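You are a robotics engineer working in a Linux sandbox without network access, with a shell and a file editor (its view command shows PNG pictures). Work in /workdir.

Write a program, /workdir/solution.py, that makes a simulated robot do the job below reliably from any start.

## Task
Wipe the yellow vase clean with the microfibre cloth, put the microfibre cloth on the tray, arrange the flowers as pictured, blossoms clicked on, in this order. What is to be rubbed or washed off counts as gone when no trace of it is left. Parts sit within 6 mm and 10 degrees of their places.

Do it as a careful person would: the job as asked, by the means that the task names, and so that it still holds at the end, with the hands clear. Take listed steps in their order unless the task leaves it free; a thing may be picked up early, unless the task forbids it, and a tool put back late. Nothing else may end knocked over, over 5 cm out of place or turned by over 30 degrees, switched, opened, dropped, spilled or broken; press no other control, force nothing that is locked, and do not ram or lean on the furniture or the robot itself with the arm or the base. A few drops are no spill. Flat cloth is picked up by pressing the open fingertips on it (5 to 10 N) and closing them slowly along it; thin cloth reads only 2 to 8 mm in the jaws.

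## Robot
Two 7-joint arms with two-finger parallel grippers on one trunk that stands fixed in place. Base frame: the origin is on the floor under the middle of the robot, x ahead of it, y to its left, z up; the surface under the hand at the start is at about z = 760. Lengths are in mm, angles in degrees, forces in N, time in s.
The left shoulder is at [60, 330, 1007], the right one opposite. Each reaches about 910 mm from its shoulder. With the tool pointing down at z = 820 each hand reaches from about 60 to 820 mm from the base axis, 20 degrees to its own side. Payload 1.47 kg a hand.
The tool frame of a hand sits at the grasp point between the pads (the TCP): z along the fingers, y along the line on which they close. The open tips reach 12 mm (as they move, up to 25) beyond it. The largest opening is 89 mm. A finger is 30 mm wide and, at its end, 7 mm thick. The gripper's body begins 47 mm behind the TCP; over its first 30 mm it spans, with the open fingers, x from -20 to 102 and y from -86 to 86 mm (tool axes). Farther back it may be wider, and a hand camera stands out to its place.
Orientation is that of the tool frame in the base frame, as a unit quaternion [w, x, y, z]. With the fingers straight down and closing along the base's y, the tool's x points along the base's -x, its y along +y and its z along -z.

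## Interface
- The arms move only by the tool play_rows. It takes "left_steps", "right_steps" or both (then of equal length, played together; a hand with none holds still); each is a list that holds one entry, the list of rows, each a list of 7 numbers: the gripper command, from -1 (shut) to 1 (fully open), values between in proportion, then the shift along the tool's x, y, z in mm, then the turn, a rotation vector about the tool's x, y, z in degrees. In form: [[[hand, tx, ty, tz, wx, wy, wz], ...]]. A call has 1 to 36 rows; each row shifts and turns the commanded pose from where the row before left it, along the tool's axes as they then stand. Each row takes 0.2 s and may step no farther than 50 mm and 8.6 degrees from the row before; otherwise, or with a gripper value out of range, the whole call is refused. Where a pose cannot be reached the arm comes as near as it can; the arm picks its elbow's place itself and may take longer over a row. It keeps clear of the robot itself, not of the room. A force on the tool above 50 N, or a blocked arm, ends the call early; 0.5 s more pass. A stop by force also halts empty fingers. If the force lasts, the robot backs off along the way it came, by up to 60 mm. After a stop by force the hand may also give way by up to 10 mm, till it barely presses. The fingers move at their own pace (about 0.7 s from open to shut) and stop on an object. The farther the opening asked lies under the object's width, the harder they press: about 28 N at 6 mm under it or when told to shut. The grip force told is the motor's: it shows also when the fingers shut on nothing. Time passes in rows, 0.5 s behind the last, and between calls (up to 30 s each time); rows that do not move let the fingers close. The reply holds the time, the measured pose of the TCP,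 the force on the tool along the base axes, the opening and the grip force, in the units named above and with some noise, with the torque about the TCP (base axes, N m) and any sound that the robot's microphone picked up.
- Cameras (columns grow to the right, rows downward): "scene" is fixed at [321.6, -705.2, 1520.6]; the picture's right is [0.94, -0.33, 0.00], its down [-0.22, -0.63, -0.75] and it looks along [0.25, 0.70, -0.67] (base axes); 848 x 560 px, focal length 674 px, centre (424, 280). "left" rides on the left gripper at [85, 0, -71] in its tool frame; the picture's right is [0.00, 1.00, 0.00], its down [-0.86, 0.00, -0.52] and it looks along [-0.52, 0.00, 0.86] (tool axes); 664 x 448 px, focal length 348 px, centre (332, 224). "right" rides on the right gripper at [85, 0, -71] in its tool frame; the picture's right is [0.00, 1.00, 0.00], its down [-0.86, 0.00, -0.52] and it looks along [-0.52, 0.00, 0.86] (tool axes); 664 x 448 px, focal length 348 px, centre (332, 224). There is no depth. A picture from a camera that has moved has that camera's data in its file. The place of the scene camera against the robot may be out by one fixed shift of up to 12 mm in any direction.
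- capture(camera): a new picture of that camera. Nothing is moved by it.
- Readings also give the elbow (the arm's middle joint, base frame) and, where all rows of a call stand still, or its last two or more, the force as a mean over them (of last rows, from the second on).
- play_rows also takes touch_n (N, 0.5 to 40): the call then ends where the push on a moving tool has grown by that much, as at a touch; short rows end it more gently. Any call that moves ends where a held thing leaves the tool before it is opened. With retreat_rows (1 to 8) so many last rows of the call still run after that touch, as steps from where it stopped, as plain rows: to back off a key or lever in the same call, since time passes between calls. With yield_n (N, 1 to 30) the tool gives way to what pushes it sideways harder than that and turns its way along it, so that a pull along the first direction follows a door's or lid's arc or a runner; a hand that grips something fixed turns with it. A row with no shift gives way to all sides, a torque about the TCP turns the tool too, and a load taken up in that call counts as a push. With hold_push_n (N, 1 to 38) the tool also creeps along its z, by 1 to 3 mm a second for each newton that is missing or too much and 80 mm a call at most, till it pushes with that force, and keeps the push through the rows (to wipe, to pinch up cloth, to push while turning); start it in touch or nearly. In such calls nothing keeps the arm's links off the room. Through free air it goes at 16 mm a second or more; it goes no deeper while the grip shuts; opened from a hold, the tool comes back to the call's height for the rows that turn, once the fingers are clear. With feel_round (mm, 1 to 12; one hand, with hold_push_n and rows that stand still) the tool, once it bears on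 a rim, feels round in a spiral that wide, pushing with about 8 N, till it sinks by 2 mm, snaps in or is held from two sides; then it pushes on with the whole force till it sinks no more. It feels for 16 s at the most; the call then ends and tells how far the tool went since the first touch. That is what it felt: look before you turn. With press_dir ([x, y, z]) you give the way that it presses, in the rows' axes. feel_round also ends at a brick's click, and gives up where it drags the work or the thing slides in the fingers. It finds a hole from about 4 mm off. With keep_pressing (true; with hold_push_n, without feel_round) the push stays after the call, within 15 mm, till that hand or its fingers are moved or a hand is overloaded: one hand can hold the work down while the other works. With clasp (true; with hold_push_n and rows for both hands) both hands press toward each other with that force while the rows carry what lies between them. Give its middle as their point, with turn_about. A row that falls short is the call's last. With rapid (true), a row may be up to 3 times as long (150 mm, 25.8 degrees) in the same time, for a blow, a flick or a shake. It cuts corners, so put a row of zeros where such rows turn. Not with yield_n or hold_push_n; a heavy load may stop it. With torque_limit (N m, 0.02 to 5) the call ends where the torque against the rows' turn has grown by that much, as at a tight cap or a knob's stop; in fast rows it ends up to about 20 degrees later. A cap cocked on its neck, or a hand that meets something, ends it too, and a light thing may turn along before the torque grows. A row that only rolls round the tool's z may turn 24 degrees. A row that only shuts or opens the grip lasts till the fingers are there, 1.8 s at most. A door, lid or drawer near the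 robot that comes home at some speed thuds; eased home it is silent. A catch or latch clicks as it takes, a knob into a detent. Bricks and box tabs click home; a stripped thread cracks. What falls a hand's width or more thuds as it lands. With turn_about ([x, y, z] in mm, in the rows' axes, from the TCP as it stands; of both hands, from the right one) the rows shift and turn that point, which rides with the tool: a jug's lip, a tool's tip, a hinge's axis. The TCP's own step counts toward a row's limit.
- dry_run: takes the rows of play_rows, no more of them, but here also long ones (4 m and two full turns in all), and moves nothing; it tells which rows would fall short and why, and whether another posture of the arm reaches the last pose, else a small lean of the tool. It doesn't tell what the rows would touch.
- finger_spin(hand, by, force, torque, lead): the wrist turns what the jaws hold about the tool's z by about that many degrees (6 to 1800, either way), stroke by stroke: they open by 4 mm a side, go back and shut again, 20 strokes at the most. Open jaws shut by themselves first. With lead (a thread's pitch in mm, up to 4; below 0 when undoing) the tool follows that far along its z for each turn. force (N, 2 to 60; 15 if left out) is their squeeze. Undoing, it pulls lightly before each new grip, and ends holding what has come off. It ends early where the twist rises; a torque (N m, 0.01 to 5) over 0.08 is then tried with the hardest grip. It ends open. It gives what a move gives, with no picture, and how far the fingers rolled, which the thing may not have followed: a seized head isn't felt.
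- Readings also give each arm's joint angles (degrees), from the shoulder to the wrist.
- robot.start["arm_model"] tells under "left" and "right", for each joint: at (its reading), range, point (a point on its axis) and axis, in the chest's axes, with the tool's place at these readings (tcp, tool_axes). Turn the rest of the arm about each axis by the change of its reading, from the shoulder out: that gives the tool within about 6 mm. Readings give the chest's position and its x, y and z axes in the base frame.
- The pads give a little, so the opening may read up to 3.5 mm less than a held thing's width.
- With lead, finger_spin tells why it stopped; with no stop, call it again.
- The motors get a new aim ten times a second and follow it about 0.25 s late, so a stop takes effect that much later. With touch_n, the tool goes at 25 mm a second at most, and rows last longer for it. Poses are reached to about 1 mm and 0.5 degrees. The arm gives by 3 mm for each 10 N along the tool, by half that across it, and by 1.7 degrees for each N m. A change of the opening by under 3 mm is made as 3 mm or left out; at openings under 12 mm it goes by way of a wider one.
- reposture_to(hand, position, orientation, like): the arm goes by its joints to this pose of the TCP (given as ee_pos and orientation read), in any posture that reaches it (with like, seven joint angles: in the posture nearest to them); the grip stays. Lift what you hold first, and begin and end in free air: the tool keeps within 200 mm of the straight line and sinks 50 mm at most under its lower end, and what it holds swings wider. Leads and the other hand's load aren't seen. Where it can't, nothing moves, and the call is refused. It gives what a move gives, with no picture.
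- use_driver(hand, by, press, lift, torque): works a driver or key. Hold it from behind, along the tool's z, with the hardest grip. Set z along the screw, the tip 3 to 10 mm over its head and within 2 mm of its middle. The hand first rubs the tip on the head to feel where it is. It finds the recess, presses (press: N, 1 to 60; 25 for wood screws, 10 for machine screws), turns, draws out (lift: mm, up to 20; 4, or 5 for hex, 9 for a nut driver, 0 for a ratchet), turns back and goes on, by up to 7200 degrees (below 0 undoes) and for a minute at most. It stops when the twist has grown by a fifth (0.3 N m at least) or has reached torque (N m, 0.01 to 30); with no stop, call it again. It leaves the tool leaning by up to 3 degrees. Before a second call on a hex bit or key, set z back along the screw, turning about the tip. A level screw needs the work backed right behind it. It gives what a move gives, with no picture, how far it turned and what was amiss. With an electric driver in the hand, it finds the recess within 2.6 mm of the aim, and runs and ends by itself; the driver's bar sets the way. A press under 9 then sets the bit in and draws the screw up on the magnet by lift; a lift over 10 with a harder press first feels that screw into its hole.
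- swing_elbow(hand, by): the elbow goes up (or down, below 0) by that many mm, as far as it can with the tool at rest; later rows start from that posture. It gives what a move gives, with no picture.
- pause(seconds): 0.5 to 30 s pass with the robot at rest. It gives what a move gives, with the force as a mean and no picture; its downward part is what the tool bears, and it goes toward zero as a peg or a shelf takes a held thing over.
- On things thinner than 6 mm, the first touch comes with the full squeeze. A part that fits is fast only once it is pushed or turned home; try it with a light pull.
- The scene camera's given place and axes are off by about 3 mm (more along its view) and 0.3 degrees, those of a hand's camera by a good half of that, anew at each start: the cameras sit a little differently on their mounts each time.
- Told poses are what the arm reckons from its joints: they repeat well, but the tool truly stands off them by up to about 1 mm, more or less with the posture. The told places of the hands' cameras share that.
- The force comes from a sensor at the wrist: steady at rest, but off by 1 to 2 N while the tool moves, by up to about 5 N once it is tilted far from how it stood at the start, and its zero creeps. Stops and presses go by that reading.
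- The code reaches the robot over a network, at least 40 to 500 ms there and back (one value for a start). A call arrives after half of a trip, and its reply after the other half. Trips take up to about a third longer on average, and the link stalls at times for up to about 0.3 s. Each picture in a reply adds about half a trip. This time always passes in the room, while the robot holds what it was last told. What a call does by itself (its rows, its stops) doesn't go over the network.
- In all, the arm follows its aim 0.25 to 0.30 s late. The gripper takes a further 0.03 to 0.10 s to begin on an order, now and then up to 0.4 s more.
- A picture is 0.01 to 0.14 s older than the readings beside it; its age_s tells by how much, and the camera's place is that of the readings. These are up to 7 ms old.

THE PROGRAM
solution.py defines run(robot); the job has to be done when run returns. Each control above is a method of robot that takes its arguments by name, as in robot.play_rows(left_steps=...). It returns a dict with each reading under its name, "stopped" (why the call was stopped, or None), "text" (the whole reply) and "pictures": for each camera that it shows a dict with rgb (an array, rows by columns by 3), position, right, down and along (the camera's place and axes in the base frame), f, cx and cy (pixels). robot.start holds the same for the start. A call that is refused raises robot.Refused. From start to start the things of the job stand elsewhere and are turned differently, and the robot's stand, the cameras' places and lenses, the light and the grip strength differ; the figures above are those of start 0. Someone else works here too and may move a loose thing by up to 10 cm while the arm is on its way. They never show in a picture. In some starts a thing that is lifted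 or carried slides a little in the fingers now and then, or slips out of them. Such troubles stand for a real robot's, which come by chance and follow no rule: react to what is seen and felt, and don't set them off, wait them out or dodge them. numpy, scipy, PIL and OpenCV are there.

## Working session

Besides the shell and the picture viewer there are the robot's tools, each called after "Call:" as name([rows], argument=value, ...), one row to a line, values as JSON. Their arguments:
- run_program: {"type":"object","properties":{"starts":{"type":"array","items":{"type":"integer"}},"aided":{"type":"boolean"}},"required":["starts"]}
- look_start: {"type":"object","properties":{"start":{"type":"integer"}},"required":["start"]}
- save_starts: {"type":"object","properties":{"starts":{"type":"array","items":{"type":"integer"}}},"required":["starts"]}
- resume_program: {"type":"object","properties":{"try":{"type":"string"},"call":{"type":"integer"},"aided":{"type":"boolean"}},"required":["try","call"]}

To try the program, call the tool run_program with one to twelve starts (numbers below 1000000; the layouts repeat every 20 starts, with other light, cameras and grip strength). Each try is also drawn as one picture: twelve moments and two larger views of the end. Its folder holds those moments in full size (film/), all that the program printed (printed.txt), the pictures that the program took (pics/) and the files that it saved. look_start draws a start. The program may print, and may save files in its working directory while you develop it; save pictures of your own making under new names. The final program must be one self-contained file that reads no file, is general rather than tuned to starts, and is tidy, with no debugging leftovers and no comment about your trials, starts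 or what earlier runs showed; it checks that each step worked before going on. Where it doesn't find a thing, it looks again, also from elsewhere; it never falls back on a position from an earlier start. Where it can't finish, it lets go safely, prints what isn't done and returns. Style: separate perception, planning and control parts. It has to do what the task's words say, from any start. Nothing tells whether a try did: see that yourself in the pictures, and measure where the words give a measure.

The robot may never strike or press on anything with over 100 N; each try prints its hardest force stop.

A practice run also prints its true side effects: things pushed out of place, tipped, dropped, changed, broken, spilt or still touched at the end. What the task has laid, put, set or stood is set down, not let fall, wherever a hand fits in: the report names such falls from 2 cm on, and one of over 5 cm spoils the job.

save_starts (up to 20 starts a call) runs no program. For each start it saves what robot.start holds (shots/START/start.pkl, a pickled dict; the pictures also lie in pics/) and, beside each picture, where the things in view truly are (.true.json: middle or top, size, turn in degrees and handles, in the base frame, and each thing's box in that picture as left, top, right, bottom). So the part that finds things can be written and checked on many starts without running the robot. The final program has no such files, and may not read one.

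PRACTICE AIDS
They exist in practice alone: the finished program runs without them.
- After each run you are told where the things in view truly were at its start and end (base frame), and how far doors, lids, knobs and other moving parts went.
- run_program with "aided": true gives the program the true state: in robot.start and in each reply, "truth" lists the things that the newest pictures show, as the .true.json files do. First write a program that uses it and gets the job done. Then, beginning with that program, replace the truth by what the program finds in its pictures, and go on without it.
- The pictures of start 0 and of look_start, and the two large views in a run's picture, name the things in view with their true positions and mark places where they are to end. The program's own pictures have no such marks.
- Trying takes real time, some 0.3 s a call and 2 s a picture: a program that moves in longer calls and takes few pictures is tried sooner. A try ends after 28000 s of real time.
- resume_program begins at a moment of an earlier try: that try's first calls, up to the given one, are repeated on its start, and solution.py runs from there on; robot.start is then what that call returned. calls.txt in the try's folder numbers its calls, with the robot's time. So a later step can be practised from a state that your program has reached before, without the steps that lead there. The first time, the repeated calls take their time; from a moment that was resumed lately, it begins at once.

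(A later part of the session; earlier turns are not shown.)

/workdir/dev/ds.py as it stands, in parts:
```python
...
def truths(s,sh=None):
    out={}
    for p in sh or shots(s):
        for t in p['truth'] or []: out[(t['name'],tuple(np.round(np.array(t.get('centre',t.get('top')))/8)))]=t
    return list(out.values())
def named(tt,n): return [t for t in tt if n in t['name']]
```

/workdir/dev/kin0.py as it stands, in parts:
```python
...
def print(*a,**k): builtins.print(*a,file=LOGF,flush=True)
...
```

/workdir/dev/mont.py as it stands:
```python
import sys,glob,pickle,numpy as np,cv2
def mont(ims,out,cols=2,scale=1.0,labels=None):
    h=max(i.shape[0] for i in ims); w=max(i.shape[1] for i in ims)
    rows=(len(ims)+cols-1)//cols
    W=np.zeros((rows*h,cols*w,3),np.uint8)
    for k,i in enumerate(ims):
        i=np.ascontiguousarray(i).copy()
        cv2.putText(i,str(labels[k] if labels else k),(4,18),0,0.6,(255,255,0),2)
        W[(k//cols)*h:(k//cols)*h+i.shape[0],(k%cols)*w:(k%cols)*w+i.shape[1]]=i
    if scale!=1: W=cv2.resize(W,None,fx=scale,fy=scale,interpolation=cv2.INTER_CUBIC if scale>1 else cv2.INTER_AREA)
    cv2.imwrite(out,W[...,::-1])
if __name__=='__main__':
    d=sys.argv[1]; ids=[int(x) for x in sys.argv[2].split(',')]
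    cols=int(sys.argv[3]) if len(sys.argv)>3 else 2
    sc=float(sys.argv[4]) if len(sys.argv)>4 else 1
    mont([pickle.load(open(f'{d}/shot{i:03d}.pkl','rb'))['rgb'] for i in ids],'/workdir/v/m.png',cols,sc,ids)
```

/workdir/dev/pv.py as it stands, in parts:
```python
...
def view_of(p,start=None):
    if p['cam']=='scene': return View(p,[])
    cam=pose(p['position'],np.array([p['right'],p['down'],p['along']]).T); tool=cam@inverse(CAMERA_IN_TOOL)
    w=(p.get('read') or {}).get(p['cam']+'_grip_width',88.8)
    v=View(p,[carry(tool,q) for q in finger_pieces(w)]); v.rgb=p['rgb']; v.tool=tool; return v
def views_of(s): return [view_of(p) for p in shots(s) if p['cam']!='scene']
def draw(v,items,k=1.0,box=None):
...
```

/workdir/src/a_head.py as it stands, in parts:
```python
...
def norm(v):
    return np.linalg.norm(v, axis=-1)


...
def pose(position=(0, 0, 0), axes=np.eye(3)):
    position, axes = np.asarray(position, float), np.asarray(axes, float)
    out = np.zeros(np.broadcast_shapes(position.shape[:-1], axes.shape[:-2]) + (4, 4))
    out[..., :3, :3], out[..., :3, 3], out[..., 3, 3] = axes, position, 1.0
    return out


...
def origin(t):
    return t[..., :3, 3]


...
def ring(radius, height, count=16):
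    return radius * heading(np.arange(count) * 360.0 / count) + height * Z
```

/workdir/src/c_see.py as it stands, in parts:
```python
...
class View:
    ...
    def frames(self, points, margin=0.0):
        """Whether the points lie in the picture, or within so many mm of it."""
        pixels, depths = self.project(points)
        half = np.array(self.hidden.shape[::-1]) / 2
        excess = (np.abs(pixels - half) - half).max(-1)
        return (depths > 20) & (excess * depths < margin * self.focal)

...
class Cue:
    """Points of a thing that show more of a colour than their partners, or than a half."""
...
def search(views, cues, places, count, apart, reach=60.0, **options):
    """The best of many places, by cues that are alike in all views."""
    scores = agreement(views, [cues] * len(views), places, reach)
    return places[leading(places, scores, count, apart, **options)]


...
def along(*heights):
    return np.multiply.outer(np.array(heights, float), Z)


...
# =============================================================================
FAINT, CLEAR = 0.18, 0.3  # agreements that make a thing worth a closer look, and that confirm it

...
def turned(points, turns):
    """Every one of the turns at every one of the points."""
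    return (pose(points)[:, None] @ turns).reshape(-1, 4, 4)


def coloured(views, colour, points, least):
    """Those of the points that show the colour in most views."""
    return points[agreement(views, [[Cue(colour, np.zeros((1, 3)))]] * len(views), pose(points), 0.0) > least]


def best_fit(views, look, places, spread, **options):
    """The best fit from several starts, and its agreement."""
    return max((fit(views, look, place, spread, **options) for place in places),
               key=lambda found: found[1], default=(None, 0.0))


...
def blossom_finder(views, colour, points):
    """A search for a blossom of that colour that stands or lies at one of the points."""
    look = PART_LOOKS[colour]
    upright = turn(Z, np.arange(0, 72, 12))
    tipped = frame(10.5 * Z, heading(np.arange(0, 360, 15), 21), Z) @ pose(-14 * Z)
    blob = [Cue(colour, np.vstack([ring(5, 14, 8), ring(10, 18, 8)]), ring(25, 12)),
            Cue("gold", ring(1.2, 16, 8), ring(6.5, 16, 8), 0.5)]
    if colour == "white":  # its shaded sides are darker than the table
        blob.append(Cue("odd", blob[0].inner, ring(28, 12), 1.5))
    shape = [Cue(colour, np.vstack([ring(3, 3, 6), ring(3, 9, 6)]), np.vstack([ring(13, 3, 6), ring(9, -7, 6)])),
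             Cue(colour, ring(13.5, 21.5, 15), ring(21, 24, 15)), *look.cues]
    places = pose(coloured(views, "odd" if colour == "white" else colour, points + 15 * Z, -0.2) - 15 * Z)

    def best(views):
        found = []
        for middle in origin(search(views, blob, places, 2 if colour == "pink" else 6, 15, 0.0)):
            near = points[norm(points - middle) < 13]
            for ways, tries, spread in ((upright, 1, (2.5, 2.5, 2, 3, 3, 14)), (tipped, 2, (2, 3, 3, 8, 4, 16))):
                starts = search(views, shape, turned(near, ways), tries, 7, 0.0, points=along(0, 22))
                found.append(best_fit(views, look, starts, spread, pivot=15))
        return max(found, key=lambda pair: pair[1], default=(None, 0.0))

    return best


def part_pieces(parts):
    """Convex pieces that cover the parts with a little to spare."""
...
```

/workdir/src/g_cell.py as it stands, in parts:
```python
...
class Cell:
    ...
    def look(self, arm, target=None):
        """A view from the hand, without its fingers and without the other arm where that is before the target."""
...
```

```bash
cd /workdir; cat src/h_job.py
```

```text
# =============================================================================
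# Control: wiping the vase
# =============================================================================
class Wiper:
    """Wipes the vase with one hand while the other one holds it, and lays the cloth on the tray."""

    MARK, TRACE = 40.0, 5.0  # mm2 of stain that count as a mark, and as a trace of one

    def __init__(self, cell):
        self.cell, self.clean, self.cloth_away = cell, False, False
        self.keeper, self.resting = None, None  # the hand on the vase, and its pose for letting go

    def advance(self):
        if not self.clean:
            mark = self.inspect()
            try:
                self.clean = mark is None or self.wipe(mark)
            finally:
                self.tidy_up()
        self.check_cloth()

    def inspect(self):
        """Look at the vase from one side after the other till a mark shows; gives that mark."""
        cell, scene, views = self.cell, self.cell.scene, []
        for turn_by in (0, 55, -55, 115, -115, 180):
            view = cell.regard(origin(scene.vase) + 75 * Z, 180.0 + turn_by)
            if view is None:
                continue
            views.append(view)
            place, score = find_vase(views, origin(scene.vase))
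            if score < FAINT:
                raise Lost("the vase is not where it was seen")
            scene.vase = place
            mark, seen = find_mark(views, place, self.MARK)
            if mark and len(views) > 1 and all(
                    np.abs(wrap(seen - mark.azimuth - way * (mark.sweep + 10))).min() < 2 for way in (1, -1)):
                return mark
        return find_mark(views, scene.vase, self.MARK)[0]

    def wipe(self, mark):
        """Rub the mark off; tells whether no trace of it is left."""
        cell = self.cell
        hold, start, wipe = cell.planner().wipe(mark)
        turning = wrap(wipe.facing - mark.azimuth)
        self.hold_vase(hold, turning, np.clip(wrap(VASE_FRONT - mark.azimuth), -20, 20))
        wipe.foot, hand = origin(cell.scene.vase), cell.arms[start.side]
        self.pinch_cloth(hand)
        cell.travel(hand, start.joints)
        hand.go(wipe.ready(), wipe.tool(0, mark.height, 38))
        if not hand.touch(wipe.tool(0, mark.height, 0), 3, step=5):
            raise Trouble("the cloth does not meet the vase")
        offset = dot(origin(hand.tool) - origin(wipe.tool(0, mark.height, 0)), heading(wipe.facing, 15))
        for depth in (3, 6, 9):
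            strokes = wipe.strokes((-1, 0, 1), offset - depth) + wipe.strokes((0.5, 1.5, -0.5, -1.5, 0), offset - depth - 2)
            if not hand.move(*strokes, wipe.tool(0, mark.height, offset + 20), wipe.ready()):
                raise Trouble(f"the wiping hand was stopped: {hand.stopped}")
            left, seen = find_mark([cell.look(self.keeper, wipe.foot + 75 * Z)], cell.scene.vase, self.TRACE)
            if np.abs(wrap(seen - wipe.facing)).min(initial=180) > 5:
                raise Trouble("the wiped spot is not seen")
            if left is None or abs(wrap(left.azimuth - wipe.facing)) > mark.sweep + 12:
                return True
            hand.move(wipe.tool(0, mark.height, offset + 10))
        raise Trouble("a trace of the mark is left")

    def hold_vase(self, plan, turning, turning_back):
        """Take the vase by its rim and turn it on the table."""
        cell, scene = self.cell, self.cell.scene
        arm = cell.call(plan.side)
        arm.grip(FULL_OPENING)
        cell.travel(arm, plan.joints)
        views = [view for view, _ in cell.peek(arm, origin(scene.vase) + 100 * Z, 45)]
        place, score = fit(views, VASE_LOOK, scene.vase, (3, 3, 0, 0, 0, 0))
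        if min(score, 1.5 * match(views[-1:], VASE_LOOK, place)) < FAINT:
            raise Lost("the vase is not where it was seen")
        tool, scene.vase = shifted(plan.tool, origin(place) - origin(scene.vase)), place
        arm.go(backed(tool, 25))
        if arm.touch(tool, 5, step=5):
            raise Lost("the hand meets the vase too soon")
        if not VASE_RIM_WIDTHS[0] < arm.grip(0) < VASE_RIM_WIDTHS[1]:
            arm.grip(FULL_OPENING)
            raise Lost("the vase's rim is not in the fingers")
        self.keeper = arm
        self.resting = [tool @ turn(-Z, angle) for angle in np.linspace(turning, turning_back, 4)]
        arm.go(*(tool @ turn(-Z, angle) for angle in np.linspace(0, turning, 4)[1:]))
        arm.refuge = arm.aim

    def pinch_cloth(self, arm):
        cell, scene = self.cell, self.cell.scene
        arm.grip(BY_FOLD.opening)
        for _ in range(5):
            if scene.cloth is None:
                break
            toward = unit((arm.kinematics.points[0] - scene.cloth) * (1, 1, 0))
            points = scene.cloth + np.outer((0, 12, 24), toward) + (scene.ground.height(scene.cloth) - TABLE_Z) * Z
            plan = cell.planner().cloth(arm.side, points, ball_obstacles(*arm.partner.balls()))
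            if plan is None:
                raise Trouble("the cloth is out of reach")
            cell.travel(arm, plan.joints)
            before, scene.cloth = scene.cloth, find_cloth([cell.look(arm, scene.cloth)])[0]
            if scene.cloth is None or norm(scene.cloth - before) > 12:
                continue
            arm.go(shifted(plan.tool, 22 * Z))
            if arm.touch(shifted(plan.tool, -16 * Z), 4, step=5):
                commands = [*(2 * np.linspace(52, 4, 7) / FULL_OPENING - 1), -1]
                arm.play([[command, 0, 0, 0, 0, 0, 0] for command in commands], hold_push_n=7)
                arm.command, arm.aim = -1.0, arm.tool
                arm.go(arm.refuge)
                if BY_FOLD.widths[0] < arm.opening < BY_FOLD.widths[1]:
                    arm.held, scene.cloth = Held(Part("cloth", pose(30 * Z)), BY_FOLD), None
                    return
            arm.go(arm.refuge, opening=BY_FOLD.opening)
        raise Lost("the cloth is not picked up")

    def lay_cloth(self, arm):
        cell, scene = self.cell, self.cell.scene
        points = carry(scene.ground.tray, np.array([(-15, 0, 5), (-30, 15, 5), (-50, 30, 5), (-75, 45, 5)], float))
        plan = cell.planner().cloth(arm.side, points, ball_obstacles(*arm.partner.balls()))
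        if plan is None:
            raise Trouble("the tray is out of reach")
        cell.travel(arm, plan.joints)
        arm.go(shifted(plan.tool, 22 * Z), step=30)
        arm.touch(shifted(plan.tool, -5 * Z), 3, step=5)
        scene.cloth = origin(arm.release().place) * (1, 1, 0) + TABLE_Z * Z
        arm.go(arm.refuge)

    def tidy_up(self):
        """Lay the cloth on the tray, turn the vase back and let go of it."""
        try:
            self.cell.recover()
            for arm in self.cell.arms.values():
                if arm.held:
                    self.lay_cloth(arm)
                    self.cell.park(arm)
        finally:
            if self.keeper:
                arm, self.keeper = self.keeper, None
                arm.move(*self.resting)
                arm.grip(FULL_OPENING)
                arm.refuge = backed(arm.aim, HOVER)
                arm.go(arm.refuge)

    def check_cloth(self):
        """Make sure that the cloth lies on the tray, and fetch it if it does not."""
        cell, scene = self.cell, self.cell.scene
        view = cell.regard(origin(scene.ground.tray), 170, 65, 330)
        scene.cloth = find_cloth([view])[0] if view else scene.cloth
        if scene.cloth is None:
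            raise Lost("the cloth is not seen")
        self.cloth_away = (np.abs(carry(inverse(scene.ground.tray), scene.cloth))[:2]
                           < TRAY_SIZE[:2] / 2 - CLOTH_RADIUS).all()
        if not self.cloth_away:
            plan = cheapest(cell.planner().cloth(side, scene.cloth[None], Obstacles()) for side in SIDES)
            if plan is None:
                raise Trouble("the cloth is out of reach")
            self.pinch_cloth(cell.call(plan.side))
            self.lay_cloth(cell.arms[plan.side])


# =============================================================================
# Control: building the posy
# =============================================================================
def probe_offsets(seat, step):
    """Sideways offsets to try one after the other when a peg misses its hole."""
    return np.vstack([np.zeros(3), ring(step, 0, 6), ring(1.8 * step, 0, 12)[1::2]]) @ seat[:3, :3].T


class Florist:
    """Mounts the holder, the sprigs and the blossoms."""

    def __init__(self, cell):
        self.cell = cell

    def advance(self, kind, tube):
        """Do the next thing that brings a part of that kind to its tube."""
        cell = self.cell
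        arm = next((arm for arm in cell.arms.values() if arm.held), None)
        if arm is None:
            return self.pick(kind, tube)
        if arm.held.part.kind == kind and arm.held.grip in (BY_STEM, BY_LEAVES):
            plans = cell.planner().handover(arm.side, arm.held, tube)
            if plans:
                return self.hand_over(arm, *plans)
        elif arm.held.part.kind == kind:
            plan = cell.planner().put(arm.side, arm.held, tube)
            if plan:
                cell.travel(cell.call(arm.side), plan.joints)
                return {"holder": self.seat, "sprig": self.plant}.get(kind, self.click)(arm, plan, tube)
        return self.set_down(arm)

    def pick(self, kind, tube):
        cell, scene = self.cell, self.cell.scene
        parts = [part for part in scene.loose if part.kind == kind]
        first = cell.planner().pick(parts, tube) if parts else None
        if first is None:
            raise Lost(f"no {kind} part is seen within reach")
        arm, part = cell.call(first.side), first.part
        arm.grip(first.grip.opening)
        cell.travel(arm, first.joints)
        views = cell.relocate([view for view, _ in cell.peek(arm, part.middle(), 45, centred=True)], part)
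        plan = cell.planner().pick([part], tube)
        if plan is None or plan.side != arm.side or arm.error(backed(plan.tool, HOVER)) > 80:
            return
        if plan.grip is not first.grip:
            arm.grip(plan.grip.opening)
        cell.travel(arm, plan.joints)
        look = PART_LOOKS[kind]
        if match([cell.look(arm, part.middle())], look, part.place) < 0.4 * match(views[-1:], look, part.place):
            return
        self.close_in(arm, plan.tool)
        arm.seize(part, plan.grip)
        scene.loose.remove(part)
        arm.refuge = shifted(arm.aim, lift_of(part))
        arm.go(arm.refuge, step=20)
        self.gauge(arm, [(cell.look(arm), arm.tool)])

    @staticmethod
    def close_in(arm, tool):
        """Bring the open fingers around a part."""
        arm.go(backed(tool, 24))
        if arm.touch(tool, 4, step=5):
            if dot(origin(tool) - origin(arm.tool), axis_of(tool)) > 3:
                raise Trouble(f"the {arm.side} fingers meet something on their way")
            arm.move(backed(arm.aim, 1))

    @staticmethod
    def gauge(arm, seen):
        """Measure how the part sits in the fingers, from views with their tool poses."""
        held, views = arm.held, [view.within(tool) for view, tool in seen]
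        look = RAISED_LOOKS[held.part.kind]
        place, score = fit(views, look, held.part.place, held.grip.slack, held.grip.height, Y)
        if score < CLEAR:
            wide = fit(views, look, place, np.multiply(held.grip.slack, 3), held.grip.height, Y,
                       widths=(10, 8, 6, 5, 4, 3, 2, 2, 1.5, 1, 1))
            place, score = wide if wide[1] > score + 0.08 else (place, score)
        held.part.place, held.part.score = place, score

    def hand_over(self, giver, showing, taking):
        """Pass the sprig to the other hand, which takes it by the bud."""
        cell, taker = self.cell, giver.partner
        cell.park(taker)
        cell.travel(giver, showing.joints)
        taker.grip(BY_BUD.opening)
        cell.travel(taker, taking.joints)
        sprig = giver.load()
        views = [view for view, _ in cell.peek(taker, carry(sprig.place, BUD_TOP * Z), 40)]
        spread = np.add(giver.held.grip.slack, (2, 2, 1, 1, 0, 0))
        sprig.place, score = fit(views, RAISED_LOOKS["sprig"], sprig.place, spread, giver.held.grip.height,
                                 axis_of(giver.tool, 1), widths=(8, 6, 4, 3, 2, 2, 1.5, 1.5, 1, 1))
        giver.held.part.place = inverse(giver.tool) @ sprig.place
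        if score < FAINT:
            cell.park(taker)
            self.set_down(giver)
            raise Trouble("the sprig is not made out in the hand")
        self.close_in(taker, nearest(sprig.place @ BY_BUD.holds(np.arange(360.0), taking.lean), taking.tool))
        taker.seize(sprig, BY_BUD)
        giver.release()
        giver.go(backed(giver.aim, HOVER))
        taker.refuge, giver.refuge = taker.aim, giver.aim
        cell.park(giver)
        self.gauge(taker, [(cell.look(taker), taker.tool)])

    def set_down(self, arm):
        """Set what the hand holds on a free spot of the table."""
        cell = self.cell
        plan = cell.planner().rest(arm.side, arm.held)
        if plan is None:
            raise Trouble(f"there is no room to set the {arm.held.part.kind} down")
        cell.travel(cell.call(arm.side), plan.joints)
        arm.go(shifted(plan.tool, 12 * Z))
        arm.touch(shifted(plan.tool, -6 * Z), 2.5, step=3)
        cell.scene.loose.append(arm.release())
        arm.go(backed(arm.aim, 40), arm.refuge)

    def aim_at(self, arm, plan, tube):
        """The tool pose, turned about as planned, that mounts the part as it now sits; and that seat."""
        place = arm.held.part.place
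        seats = self.cell.scene.seats(arm.held.part.kind, tube)
        if arm.held.part.kind != "holder":
            seats = seats[0] @ turn(Z, np.arange(360.0))
        tool = nearest(seats @ inverse(place), plan.tool)
        return tool, tool @ place

    def seat(self, arm, plan, tube):
        """Set the holder into the vase."""
        cell, scene = self.cell, self.cell.scene
        seen = cell.peek(arm, origin(scene.vase) + 100 * Z, 55)
        self.gauge(arm, seen)
        views = [view.without(part_pieces([Part("holder", tool @ arm.held.part.place)])) for view, tool in seen]
        place, score = fit(views, VASE_LOOK, scene.vase, (3, 3, 0, 0, 0, 0))
        if score < FAINT:
            place, score = find_vase(views, origin(scene.vase))
            if score < FAINT:
                self.set_down(arm)
                raise Lost("the vase is not where it was seen")
            scene.vase = place
            raise Trouble("the vase has moved")
        scene.vase = place
        tool, seat = self.aim_at(arm, plan, tube)
        arm.go(shifted(tool, 32 * Z))
        arm.touch(shifted(tool, -5 * Z), 4)
        if dot(origin(arm.tool) - origin(tool), Z) > 5:
            raise Trouble("the holder catches on the vase's rim")
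        holder = arm.release()
        arm.go(backed(arm.aim, HOVER))
        holder = refit_part([view for view, _ in cell.peek(arm, holder.middle(), 40)], holder)
        if holder.score < FAINT:
            raise Lost("the holder is not seen in the vase")
        if norm(origin(holder.place) - origin(seat)) > 6 or angle_between(axis_of(holder.place), Z) > 7:
            scene.loose.append(holder)
            raise Trouble("the holder does not sit straight")
        scene.holder = frame(origin(holder.place), Z, axis_of(holder.place, 0))

    def follow_holder(self, seen, arm):
        """Measure where the holder is now, in views with their tool poses."""
        scene = self.cell.scene
        flowers = part_pieces(scene.flowers())
        views = [view.without(flowers + (part_pieces([Part(arm.held.part.kind, tool @ arm.held.part.place)])
                                         if arm.held else [])) for view, tool in seen]
        place, score = fit(views, HOLDER_LOOK, scene.holder, (2.5, 2.5, 1, 0, 0, 3), 25)
        if score < FAINT:
            if arm.held:
                self.set_down(arm)
            raise Lost("the holder is not where it was seen")
        scene.vase = shifted(scene.vase, (origin(place) - origin(scene.holder)) * (1, 1, 0))
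        scene.holder = place

    def plant(self, arm, plan, tube):
        """Stick the sprig's stem into its tube."""
        cell, scene, seen = self.cell, self.cell.scene, []
        for rise in (SPRIG_SINKS + 14, SPRIG_SINKS + 6):
            seen.append((cell.look(arm), arm.tool))
            self.gauge(arm, seen[-1:])
            self.follow_holder(seen, arm)
            tool, seat = self.aim_at(arm, plan, tube)
            arm.go(shifted(tool, rise * axis_of(seat)))
        out = axis_of(seat)
        for offset in probe_offsets(seat, 2.6)[:7]:
            arm.go(shifted(tool, offset + (SPRIG_SINKS + 6) * out))
            arm.touch(shifted(tool, offset - 3 * out), 3, step=3)
            short = dot(origin(arm.tool) - origin(tool), out)
            if short < SPRIG_SINKS - 10:
                break
            arm.move(shifted(tool, offset + (SPRIG_SINKS + 6) * out))
        else:
            raise Trouble("the stem does not find its tube")
        if short > 4:
            arm.touch(shifted(tool, offset - 3 * out), 5, step=3)
        sprig = arm.release()
        arm.refuge = backed(arm.aim, 50)
        arm.go(arm.refuge)
        scene.sprigs[tube] = inverse(scene.holder) @ scene.seats("sprig", tube)[0]
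        if self.follow_sprig([view for view, _ in cell.peek(arm, sprig.middle(), 35)], tube) < FAINT:
            del scene.sprigs[tube]
            raise Lost("the sprig is not seen in its tube")

    def follow_sprig(self, views, tube):
        """Measure where the bud of a planted sprig is now; gives how clearly it shows."""
        scene = self.cell.scene
        place, score = fit(views, BUD_LOOK, scene.sprig(tube).place, (0, 0, 1.5, 2, 2, 0), SPRIG_SINKS / 2,
                           widths=(5, 4, 3, 2, 2, 1.5, 1, 1, 1, 1))
        if score >= FAINT:
            scene.sprigs[tube] = inverse(scene.holder) @ place
        return score

    def click(self, arm, plan, tube):
        """Press the blossom onto the peg of its sprig."""
        cell, scene = self.cell, self.cell.scene
        seen = cell.peek(arm, carry(scene.sprig(tube).place, BUD_TOP * Z), 35)
        for rise in (PEG_SINKS + 9, PEG_SINKS + 4):
            self.gauge(arm, seen[-3:])
            views = [view.without(part_pieces([Part(arm.held.part.kind, tool @ arm.held.part.place)]))
                     for view, tool in seen]
            if self.follow_sprig(views, tube) < FAINT:
                self.set_down(arm)
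                raise Lost("the bud is not where it was seen")
            tool, seat = self.aim_at(arm, plan, tube)
            arm.go(shifted(tool, rise * axis_of(seat)))
            seen.append((cell.look(arm), arm.tool))
        out = axis_of(seat)
        for offset in probe_offsets(seat, 1.6):
            arm.go(shifted(tool, offset + (PEG_SINKS + 4) * out))
            arm.touch(shifted(tool, offset - 4 * out), 2, step=2)
            if dot(origin(arm.tool) - origin(tool), out) < PEG_SINKS / 2:
                break
            arm.move(shifted(tool, offset + (PEG_SINKS + 4) * out))
        else:
            raise Trouble("the blossom does not find its peg")
        # Aimed at the vase's belly, the push tips neither the holder nor the vase.
        push = origin(scene.vase) + 55 * Z - origin(seat)
        for force in (15, 18):
            arm.press(force, push)
            if "snap" in arm.heard:
                break
        else:
            raise Trouble("the blossom does not click")
        blossom = arm.release()
        scene.blossoms[tube] = pose(BUD_TOP * Z) @ turn(Z, azimuth_of(axis_of(inverse(scene.sprig(tube).place) @ blossom.place, 0)))
        arm.refuge = backed(arm.aim, 50)
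        arm.go(arm.refuge)


# =============================================================================
# Control: the job
# =============================================================================
def persist(cell, finished, advance, rounds, troubles):
    """Call advance till the step is finished, recovering from troubles; tells whether it got finished."""
    lost = False
    for _ in range(rounds):
        if finished() or troubles < 0:
            break
        try:
            cell.recover()
            if lost or cell.scene is None:
                lost = False
                cell.survey()
            advance()
        except Trouble as trouble:
            print(f"Trouble: {trouble}.")
            lost, troubles = isinstance(trouble, Lost), troubles - 1
    return finished()


def run(robot):
    cell = Cell(robot)
    wiper, florist = Wiper(cell), Florist(cell)
    if persist(cell, lambda: wiper.cloth_away, wiper.advance, 8, 5):
        while cell.scene.steps_left():
            step = cell.scene.steps_left()[0]
            if not persist(cell, lambda: step not in cell.scene.steps_left(), lambda: florist.advance(*step), 30, 7):
                break
    for arm in cell.arms.values():
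        cell.park(arm)
```

```bash
cd /workdir; cat dev/p2.py; echo ------; cat dev/p8.py; echo -----; cat dev/pv.py; echo ------; cat dev/ds.py; echo -----; cat dev/dbg.py; echo ----; cat dev/mock0.py; cat dev/build.sh
```

```text
from pv import *
np.set_printoptions(suppress=True,precision=1)
def match_(tt,n,found):
    T=named(tt,n); out=[]
    for p in found:
        c=p.middle(); t=min(T,key=lambda t:norm(c-t['centre'])); e=c-t['centre']
        out.append('%.2f/%.0f,%.0f/%d%s'%(p.score,norm(e[:2]),e[2],angle_between(axis_of(p.place),Z)-t['tilt'],'!!' if norm(e)>12 else ''))
    return ' '.join(out)
for s in ([int(a) for a in sys.argv[1:]] or sorted(DIRS)):
    V=views_of(s); tt=truths(s); t0=time.time()
    cell=Cell.__new__(Cell); cell.scene=None; cell.overview=lambda:V; cell.survey(); sc=cell.scene
    k=lambda n:[p for p in sc.loose if p.kind==n]
    mk=find_mark(V,sc.vase,40)[0]
    print(s,'t %.0f'%(time.time()-t0),'cloth',(sc.cloth-named(tt,'cloth')[0]['centre'])[:2],'H',match_(tt,'holder',k('holder')),'S',match_(tt,'sprig',k('sprig')))
    print('     P',match_(tt,'pink',k('pink')),'W',match_(tt,'white b',k('white')),'mark',mk and np.array([mk.azimuth-360-named(tt,'yellow')[0]['yaw'],mk.height,mk.sweep,mk.rise]),flush=True)
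    T=lambda n:named(tt,{'white':'white b'}.get(n,n))
    parts=[(p.kind,p.place) for p in sc.loose if min(norm(p.middle()-t['centre']) for t in T(p.kind))<12]
    pickle.dump(dict(ground=vars(sc.ground),vase=sc.vase,cloth=sc.cloth,parts=parts,mark=named(tt,'yellow')[0]['yaw']-96),open(f'/workdir/v/scene{s%20}.pkl','wb'))
------
from pv import *
ims=[]
for s in (29,2,3):
    V=views_of(s); tt=truths(s); c=np.array(named(tt,'white b')[0]['centre'],float)
    g=Ground.find(V); sc=Scene(g,find_vase(V)[0]); W=blanked(V,sc.covers('white')); pts=sc.spots_for('white',4); P=pose(pts); near=norm(pts+10*Z-c)<10
    inner=np.vstack([ring(5, 14, 8), ring(10, 18, 8)]); ball=np.vstack([ring(4, 10, 6), ring(9, 12, 8)])
    for name,cues in dict(white=[Cue('white',inner,ring(25,12))],gold=[Cue("gold", ring(1.2, 16, 8), ring(6.5, 16, 8))],odd=[Cue('odd',inner,ring(28,12))],odd2=[Cue('odd',ball,ring(30,8,14))],white2=[Cue('white',ball,ring(30,8,14))],
        shade=[Cue('shade',ball,ring(30,8,14),1,True)],lev=[Cue('odd',ball)]).items():
        a=agreement(W,[cues]*len(W),P,0); b=a[near].max(); L=leading(P,a,60,15); print(s,name,'true %.2f'%b,'rank',(a[L]>b).sum(),'best %.2f'%a.max(),pts[a.argmax()])
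    v=[v for v in W if v.frames(c,0)][-1]; w=copy.copy(v); w.rgb=np.repeat(np.clip(colour_map('odd',v.logs)*255,0,255).astype(np.uint8)[...,None],3,2); ims+=[draw(v,[]),draw(w,[])]
mont(ims,'/workdir/v/m.png',2,0.9)
-----
import sys,time,glob,pickle
G={}
exec(''.join(open(f).read() for f in sorted(glob.glob('/workdir/src/[a-h]_*.py'))),G); globals().update({k:v for k,v in G.items() if not k.startswith('__')})
from ds import *
from mont import mont
def view_of(p,start=None):
    if p['cam']=='scene': return View(p,[])
    cam=pose(p['position'],np.array([p['right'],p['down'],p['along']]).T); tool=cam@inverse(CAMERA_IN_TOOL)
    w=(p.get('read') or {}).get(p['cam']+'_grip_width',88.8)
    v=View(p,[carry(tool,q) for q in finger_pieces(w)]); v.rgb=p['rgb']; v.tool=tool; return v
def views_of(s): return [view_of(p) for p in shots(s) if p['cam']!='scene']
def draw(v,items,k=1.0,box=None):
    im=v.rgb.copy(); im[v.hidden>0]=im[v.hidden>0]//2+np.uint8((0,0,80))
    o=np.zeros(2)
    if box is not None:
        c=v.project(np.asarray(box[0],float))[0].round().astype(int); h=box[1]; c=np.clip(c,-300,900)
        im=cv2.copyMakeBorder(im,700,700,700,700,0)[c[1]+700-h:c[1]+700+h,c[0]+700-h:c[0]+700+h]; o=c-h
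        im=(255*(im/255.)**(1/1.25)).astype(np.uint8)
    im=cv2.resize(im,None,fx=k,fy=k,interpolation=cv2.INTER_CUBIC)
    for look,place,*c in items:
        if place is None: continue
        a,b=v.outline(place,look.pieces,look.covers,1.0); pts=[(a+b)/2]+[q.inner for q in look.cues]
        for j,P in enumerate(pts):
            uv,d=v.project(carry(place,P))
            for u in ((uv+0.5-o)*k-0.5)[(d>20)&(np.abs(uv).max(1)<3000)]: cv2.circle(im,tuple((u*16).round().astype(int).tolist()),12,c[0] if c else ((255,0,0) if j==0 else (0,255,255)),-1,cv2.LINE_AA,4)
    return im
def yaw(T): return float(azimuth_of(axis_of(T,0)))
------
import glob,pickle,numpy as np
from vt import truth as truth0
DIRS={int(d.split('start')[-1]):d for d in glob.glob('/workdir/runs/016_start*')+glob.glob('/workdir/runs/011_start*')}
def shots(s): return [pickle.load(open(f,'rb')) for f in sorted(glob.glob(DIRS[s]+'/shot*.pkl'))]
def truths(s,sh=None):
    out={}
    for p in sh or shots(s):
        for t in p['truth'] or []: out[(t['name'],tuple(np.round(np.array(t.get('centre',t.get('top')))/8)))]=t
    return list(out.values())
def named(tt,n): return [t for t in tt if n in t['name']]
-----
import pickle,time,builtins
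LOGF=open('log.txt','a'); T0=time.time(); NOW=[0.0]; NSHOT=[0]
def log(*a):
    builtins.print('%6.1f %5.0f'%(NOW[0],time.time()-T0),*[np.round(x.astype(float),1).tolist() if isinstance(x,np.ndarray) else (round(float(x),2) if isinstance(x,(float,np.floating)) else x) for x in a],file=LOGF,flush=True)
class Spy:
    def __init__(s,r): s.r=r; s.start=r.start; s.Refused=r.Refused; s.n=0; s.truth=r.start.get('truth'); s.last={}
    def __getattr__(s,name):
        def call(**kw):
            try: rep=getattr(s.r,name)(**kw)
            except s.Refused as e:
                log('   #REFUSED',name,str(e)); raise
            s.n+=1; NOW[0]=rep.get('time_s',NOW[0])
            if rep.get('truth'): s.truth=rep['truth']
            if name=='capture':
                p=dict(rep['pictures'][kw['camera']]); p['truth']=rep.get('truth'); p['cam']=kw['camera']; p['read']=dict(s.last)
                pickle.dump(p,open('shot%03d.pkl'%NSHOT[0],'wb')); log('   #%d shot'%s.n,NSHOT[0],kw['camera']); NSHOT[0]+=1
            else:
                s.last.update({k:v for k,v in rep.items() if k.startswith(('left','right'))})
                side=kw.get('hand') or ('left' if 'left_steps' in kw else 'right')
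                g=lambda k:rep.get(side+'_'+k)
                log('   #%d'%s.n,name[:4],side[0],g('ee_pos'),'F',g('wrist_force'),'w',g('grip_width'),'q',[round(x) for x in g('joint angles')],{k:v for k,v in kw.items() if k in('touch_n','hold_push_n')} or '',rep.get('heard') or '',(rep.get('stopped') or '')[:90])
            return rep
        return call
def things(robot,name): return [t for t in (robot.truth or []) if name in t['name']]
----
import sys,os,pickle,numpy as np
s=int(sys.argv[1]); os.makedirs(f'/tmp/m_start{s}',exist_ok=True); os.chdir(f'/tmp/m_start{s}'); os.system('rm -f *')
G={}; exec(open('/workdir/solution.py').read(),G); globals().update({k:v for k,v in G.items() if not k.startswith('__')})
class Mock:
    class Refused(Exception): pass
    def __init__(s,n):
        s.start=pickle.load(open(f'/workdir/shots/{n%20}/start.pkl','rb')); s.t=0
        s.K={a:Kinematics(s.start,a) for a in('left','right')}; s.q={a:np.array(s.start[a+'_joint angles']) for a in s.K}; s.w={a:88.8 for a in s.K}
        s.aim={a:s.K[a].forward(s.q[a])[0][0] for a in s.K}
    def rep(s,stopped=None):
        o={'time_s':s.t,'stopped':stopped,'text':''}
        for a in s.K:
            T=s.K[a].forward(s.q[a])[0][0]; x,y,z,w=Rotation.from_matrix(T[:3,:3]).as_quat()
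            o.update({a+'_ee_pos':origin(T).round(1).tolist(),a+'_orientation':[w,x,y,z],a+'_joint angles':s.q[a].tolist(),a+'_wrist_force':[0,0,0],a+'_grip_width':s.w[a]})
        return o
    def play_rows(s,left_steps=None,right_steps=None,touch_n=None,**k):
        a='left' if left_steps else 'right'; rows=(left_steps or right_steps)[0]; s.t+=0.6
        for i,r in enumerate(rows):
            assert -1<=r[0]<=1 and np.linalg.norm(r[1:4])<=50 and np.linalg.norm(r[4:])<=8.6,r
            s.aim[a]=s.aim[a]@pose(r[1:4],Rotation.from_rotvec(r[4:],degrees=True).as_matrix()); s.q[a]=s.K[a].follow(s.q[a],s.aim[a][None])[0][0]; s.w[a]=(r[0]+1)*44.4; s.t+=0.2
            g=ball_obstacles(*[(c[0],r) for c,r in [s.K['left'].balls(s.q['left'],hand_balls(s.w['left']))]][0]); g.floor=0; g=g.clearance(*s.K['right'].balls(s.q['right'],hand_balls(s.w['right'])))[0]
            if g<15: print('GAP',s.t,g)
            if touch_n and i>0.6*len(rows): return s.rep('touch')
        return s.rep()
    def reposture_to(s,hand,position,orientation,like):
        s.t+=1+abs(s.q[hand]-like).max()/45; s.q[hand]=np.array(like); s.aim[hand]=s.K[hand].forward(s.q[hand])[0][0]; return s.rep()
    def pause(s,seconds): s.t+=seconds; return s.rep()
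    def capture(s,camera): return {'pictures':s.start['pictures'],'truth':[]}
G['run'](Mock(s)); print(open('log.txt').read())
#!/bin/bash
# build.sh [dev files...]
cd /workdir/src; out=${OUT:-/workdir/solution.py}
cat [a-h]_*.py > $out
for f in "$@"; do echo >> $out; cat /workdir/dev/$f >> $out; done
python -m py_compile $out && wc -l $out
```

```bash
cd /workdir; python - <<'E'
import re
p='src/c_see.py'; s=open(p).read()
a=s.index('    blob = [Cue(colour, np.vstack([ring(5, 14, 8)')
b=s.index('            near = points[norm(points - middle) < 13]')
s=s[:a]+'''    body = np.vstack([ring(5, 14, 8), ring(10, 18, 8)])
    blobs = [([Cue(colour, body, ring(25, 12)), Cue("gold", ring(1.2, 16, 8), ring(6.5, 16, 8), 0.5)], colour)]
    if colour == "white":  # seen from its shaded side, it is darker than the table
        blobs.append(([Cue("odd", body, ring(28, 12))], "odd"))
    blobs = [(cues, pose(coloured(views, name, points + 15 * Z, -0.1) - 15 * Z)) for cues, name in blobs]
    shape = [Cue(colour, np.vstack([ring(3, 3, 6), ring(3, 9, 6)]), np.vstack([ring(13, 3, 6), ring(9, -7, 6)])),
             Cue(colour, ring(13.5, 21.5, 15), ring(21, 24, 15)), *look.cues]

    def best(views):
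        found = []
        seeds = np.vstack([search(views, cues, places, 2 * len(blobs), 15, 0.0) for cues, places in blobs])
        for middle in origin(seeds):
'''+s[b:]
open(p,'w').write(s)
E
cd dev; (OMP_NUM_THREADS=1 python p2.py 1 2 3 20 24 25 26 29 > /tmp/a.txt 2>&1 & OMP_NUM_THREADS=1 python p2.py 30 31 32 33 34 35 39 > /tmp/b.txt 2>&1; wait); cat /tmp/a.txt /tmp/b.txt
```

```text
1 t 12 cloth [-1.2 -0.2] H 0.51/1,3/0 S 0.52/3,7/-1 0.45/2,3/0 0.47/2,5/0 0.44/3,3/2 0.44/2,8/3
     P 0.49/3,3/0 0.54/2,3/0 0.45/1,4/0 0.38/2,2/1 W 0.55/0,4/0 0.21/197,-13/70!! mark [-97.8  81.   12.8  15. ]
2 t 11 cloth [-3.5  2.2] H 0.57/1,-1/1 S 0.58/1,0/1 0.54/2,2/0 0.53/2,-4/0 0.59/3,0/0 0.44/1,-4/0
     P 0.59/3,1/0 0.48/4,2/1 0.44/2,0/0 0.38/4,-0/0 W 0.50/1,1/-1 0.22/431,1/0!! mark [-100.    78.8   10.5    9.8]
3 t 12 cloth [-2.9  1.6] H 0.70/1,1/1 S 0.62/1,0/0 0.66/3,-1/0 0.55/2,-0/2 0.56/1,1/1 0.49/1,0/0
     P 0.54/0,0/0 0.53/2,1/1 0.38/2,0/1 0.37/1,-1/-1 W 0.56/3,2/-4 0.24/56,4/65!! mark [-97.5  81.   12.   15. ]
20 t 12 cloth [-1.7  1.4] H 0.66/2,-2/1 S 0.60/4,2/-6 0.58/3,-3/0 0.67/4,-1/0 0.61/2,-2/0 0.51/4,-1/0
     P 0.58/4,-1/0 0.47/2,-2/0 0.56/4,-4/1 0.46/1,3/1 W 0.53/4,-1/0 0.21/465,1/0!! mark [-93.2  78.   14.8  16.5]
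24 t 12 cloth [-2.8  1. ] H 0.64/1,-3/2 S 0.57/2,-6/3 0.50/2,-2/-1 0.48/3,1/-3 0.48/1,-1/-1 0.46/2,4/0
     P 0.45/0,-0/1 0.58/1,-2/0 0.48/2,-1/0 0.40/2,2/1 W 0.59/3,2/0 0.22/498,3/0!! mark [-94.   85.1   3.    4.9]
25 t 12 cloth [-3.4 -1.2] H 0.52/1,0/2 S 0.53/3,-3/0 0.44/2,3/0 0.46/4,-2/0 0.52/1,1/0 0.20/3,1/-2
     P 0.42/2,-0/0 0.41/2,0/0 0.43/3,1/0 0.41/2,1/0 W 0.51/2,1/0 0.33/349,-13/71!! mark [-95.9  83.2  15.6  14.2]
26 t 12 cloth [0.3 1.6] H 0.53/1,3/0 S 0.68/4,-3/0 0.66/3,0/1 0.60/2,-2/0 0.59/2,3/-1 0.53/2,-1/0
     P 0.49/4,-1/0 0.51/4,1/1 0.55/5,-1/1 0.47/1,1/0 W 0.53/5,-0/0 0.27/446,-2/67!! mark [-100.    79.7   13.5   15.2]
29 t 11 cloth [-2.6 -1.4] H 0.43/4,-2/4 S 0.64/4,-2/0 0.46/3,8/-6 0.46/10,-2/4 0.36/4,-4/0 0.32/1,3/31 0.20/3,-3/0
     P 0.36/6,-2/0 0.37/5,-1/1 0.34/4,-1/0 0.29/6,-0/0 W 0.24/709,6/1!! 0.24/691,2/1!! mark [-83.8  87.4   7.2   9.4]
30 t 12 cloth [-0.4  2.9] H 0.56/1,1/0 S 0.64/2,6/0 0.62/1,5/-1 0.61/2,5/0 0.45/9,7/-11 0.42/2,-0/0
     P 0.56/3,4/0 0.52/2,2/0 0.49/2,2/0 0.40/2,-0/0 W 0.56/3,5/1 0.25/401,6/1!! mark [-97.5  79.5  10.5  15. ]
31 t 13 cloth [-2.3 -0.9] H 0.64/1,2/0 S 0.63/4,1/0 0.57/2,3/0 0.57/3,3/0 0.50/2,4/0 0.40/8,1/3
     P 0.60/2,2/1 0.53/1,2/0 0.51/4,2/1 0.46/3,2/0 W 0.59/3,3/0 0.23/283,-2/68!! mark [-99.5  80.2  13.5  15.8]
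32 t 11 cloth [-4.   0.6] H 0.69/2,4/1 S 0.64/1,2/0 0.62/3,2/0 0.58/2,7/-10 0.57/3,-2/3 0.65/3,1/0
     P 0.69/4,2/0 0.62/1,2/0 0.61/1,2/0 0.34/4,-0/-1 W 0.68/1,3/0 0.23/359,-1/67!! mark [-94.   77.2  12.   15.8]
33 t 13 cloth [-3.3 -1.8] H 0.59/1,2/0 S 0.61/2,1/-1 0.60/1,4/-1 0.58/1,3/0 0.61/2,3/0 0.57/1,0/-1
     P 0.59/1,2/0 0.59/1,1/0 0.53/2,2/1 0.50/1,2/0 W 0.66/3,2/0 0.22/192,-1/70!! mark [-97.5  80.2  12.   15.8]
34 t 12 cloth [-1.4  0.4] H 0.52/1,-1/1 S 0.57/1,2/0 0.55/2,2/1 0.50/2,4/0 0.42/1,4/2 0.38/1,3/0
     P 0.44/3,2/0 0.43/1,1/0 0.51/1,4/1 0.40/3,1/0 W 0.59/1,3/1 0.24/429,2/0!! mark [-98.5  83.2  10.5  11.2]
35 t 11 cloth [-1.8  0.9] H 0.66/2,3/2 S 0.63/2,1/0 0.60/1,2/0 0.59/1,2/0 0.54/1,3/0 0.29/2,10/36
     P 0.61/2,2/0 0.60/2,1/0 0.46/3,3/0 0.46/2,2/1 W 0.65/2,2/1 0.20/359,2/0!! mark [-101.    79.5   10.5    9. ]
39 t 11 cloth [-3.2 -3.9] H 0.58/2,4/0 S 0.63/1,2/0 0.64/3,2/0 0.59/2,4/0 0.57/1,3/0 0.49/6,15/-5!!
     P 0.58/4,3/0 0.52/1,3/0 0.49/0,3/0 0.48/1,1/0 W 0.68/4,3/0 0.30/484,-9/70!! mark None
```

```bash
cd /workdir/dev; cat > p9.py <<'E'
from pv import *
s=29
V=views_of(s); tt=truths(s); t=named(tt,'white b')[0]; c=np.array(t['centre'],float); print(t)
for u in tt:
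    if norm(np.array(u.get('centre',u.get('top')))-c)<110: print(u['name'],u.get('centre'),u.get('tilt'),u.get('yaw'))
ims=[draw(v,[],4,(c,45)) for v in V if v.frames(c,-10)]
ims+=[draw(view_of(p) if False else v,[],1) for v in V if v.frames(c,-10)][:0]
mont(ims,'/workdir/v/m.png',4,1.0)
E
python p9.py
```

```text
{'name': 'white blossom', 'centre': [360.0, -267.0, 769.0], 'size': [32.0, 33.0, 23.0], 'yaw': 14.0, 'tilt': 69, 'foot_top_z': [744.0, 794.0]}
sprig [286.0, -217.0, 773.0] 81 111.0
sprig [369.0, -243.0, 771.0] 81 -134.0
white blossom [360.0, -267.0, 769.0] 69 14.0
```

View /workdir/v/m.png

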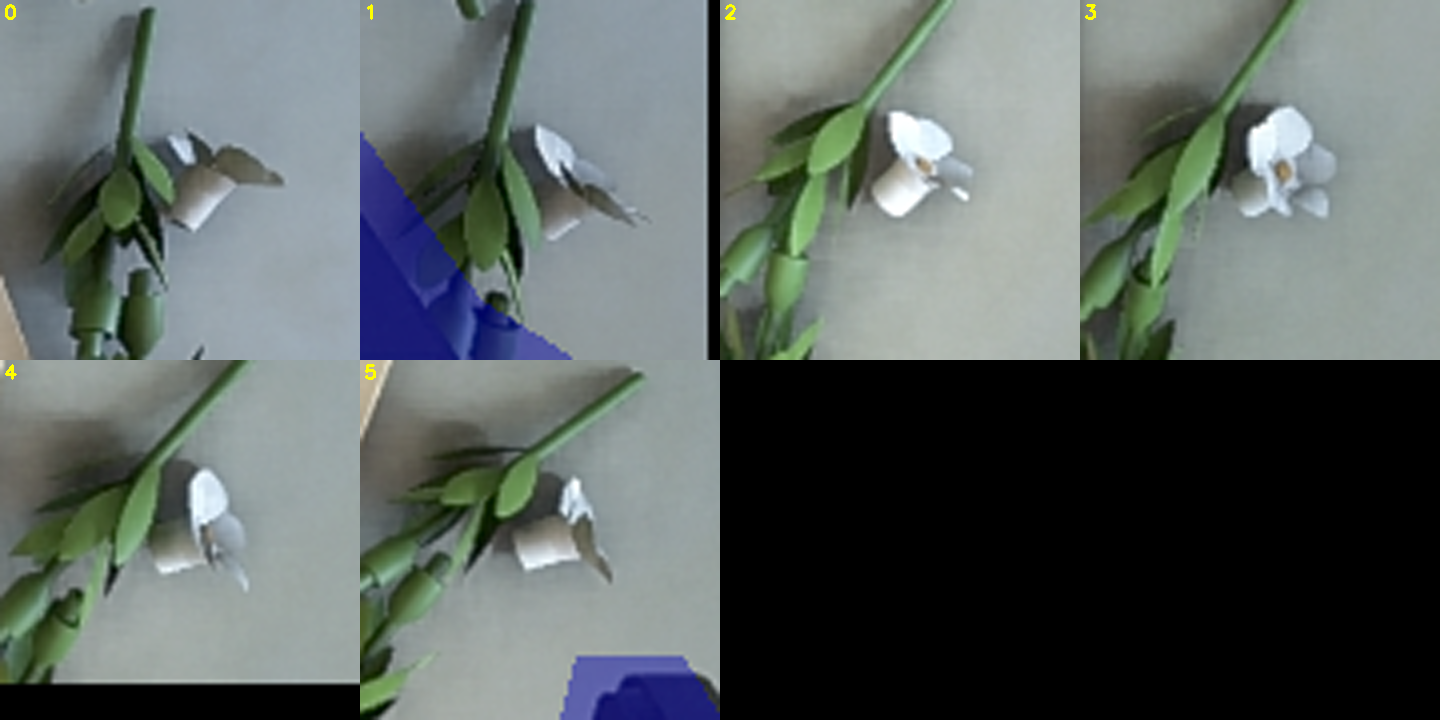

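```bash
cd /workdir; python - <<'E'
p='src/c_see.py'; s=open(p).read()
a=s.index('        seeds = np.vstack([search(views, cues, places, 2 * len(blobs)')
b=s.index('        return max(found, key=lambda pair: pair[1], default=(None, 0.0))\n\n    return best\n\n\ndef part_pieces')
s=s[:a]+'''        seeds = [origin(search(views, cues, places, 3 if colour == "pink" else 12, 15, 0.0)) for cues, places in blobs]
        for middle in (seed for rank in itertools.zip_longest(*seeds) for seed in rank if seed is not None):
            near = points[norm(points - middle) < 13]
            for ways, tries, spread in ((upright, 1, (2.5, 2.5, 2, 3, 3, 14)), (tipped, 2, (2, 3, 3, 8, 4, 16))):
                starts = search(views, shape, turned(near, ways), tries, 7, 0.0, points=along(0, 22))
                found.append(best_fit(views, look, starts, spread, pivot=15))
            if max(score for _, score in found) > SURE:
                break
'''+s[b:]
s=s.replace('FAINT, CLEAR = 0.18, 0.3  # agreements that make a thing worth a closer look, and that confirm it','FAINT, CLEAR, SURE = 0.18, 0.3, 0.45  # agreements: worth a closer look, confirmed, and beyond doubt')
open(p,'w').write(s)
E
cd dev; (OMP_NUM_THREADS=1 python p2.py 2 3 29 > /tmp/a.txt 2>&1 & OMP_NUM_THREADS=1 python p2.py 25 39 30 > /tmp/b.txt 2>&1; wait); cat /tmp/a.txt /tmp/b.txt
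```

```text
2 t 14 cloth [-3.5  2.2] H 0.57/1,-1/1 S 0.58/1,0/1 0.54/2,2/0 0.53/2,-4/0 0.59/3,0/0 0.44/1,-4/0
     P 0.59/3,1/0 0.48/4,2/1 0.45/3,0/0 0.38/4,-0/0 W 0.50/1,1/-1 0.22/431,1/0!! mark [-100.    78.8   10.5    9.8]
3 t 14 cloth [-2.9  1.6] H 0.70/1,1/1 S 0.62/1,0/0 0.66/3,-1/0 0.55/2,-0/2 0.56/1,1/1 0.49/1,0/0
     P 0.53/2,1/1 0.54/0,0/0 0.38/2,0/1 0.37/1,-1/-1 W 0.56/3,2/-4 0.24/56,4/65!! mark [-97.5  81.   12.   15. ]
29 t 20 cloth [-2.6 -1.4] H 0.43/4,-2/4 S 0.64/4,-2/0 0.46/3,8/-6 0.46/10,-2/4 0.36/4,-4/0 0.32/1,3/31 0.20/3,-3/0
     P 0.37/5,-1/1 0.36/6,-2/0 0.34/4,-1/0 0.29/6,-0/0 W 0.24/709,6/1!! 0.33/689,7/2!! mark [-83.8  87.4   7.2   9.4]
25 t 16 cloth [-3.4 -1.2] H 0.52/1,0/2 S 0.53/3,-3/0 0.44/2,3/0 0.46/4,-2/0 0.52/1,1/0 0.20/3,1/-2
     P 0.42/2,-0/0 0.43/3,1/0 0.41/2,0/0 0.41/2,1/0 W 0.51/3,1/0 0.34/347,-13/70!! mark [-95.9  83.2  15.6  14.2]
39 t 13 cloth [-3.2 -3.9] H 0.58/2,4/0 S 0.63/1,2/0 0.64/3,2/0 0.59/2,4/0 0.57/1,3/0 0.49/6,15/-5!!
     P 0.52/1,3/0 0.58/4,3/0 0.49/0,3/0 0.48/1,1/0 W 0.68/4,3/0 0.30/484,-9/70!! mark None
30 t 14 cloth [-0.4  2.9] H 0.56/1,1/0 S 0.64/2,6/0 0.62/1,5/-1 0.61/2,5/0 0.45/9,7/-11 0.42/2,-0/0
     P 0.56/3,4/0 0.52/2,2/0 0.49/2,2/0 0.40/2,-0/0 W 0.56/3,5/1 0.25/401,6/1!! mark [-97.5  79.5  10.5  15. ]
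```

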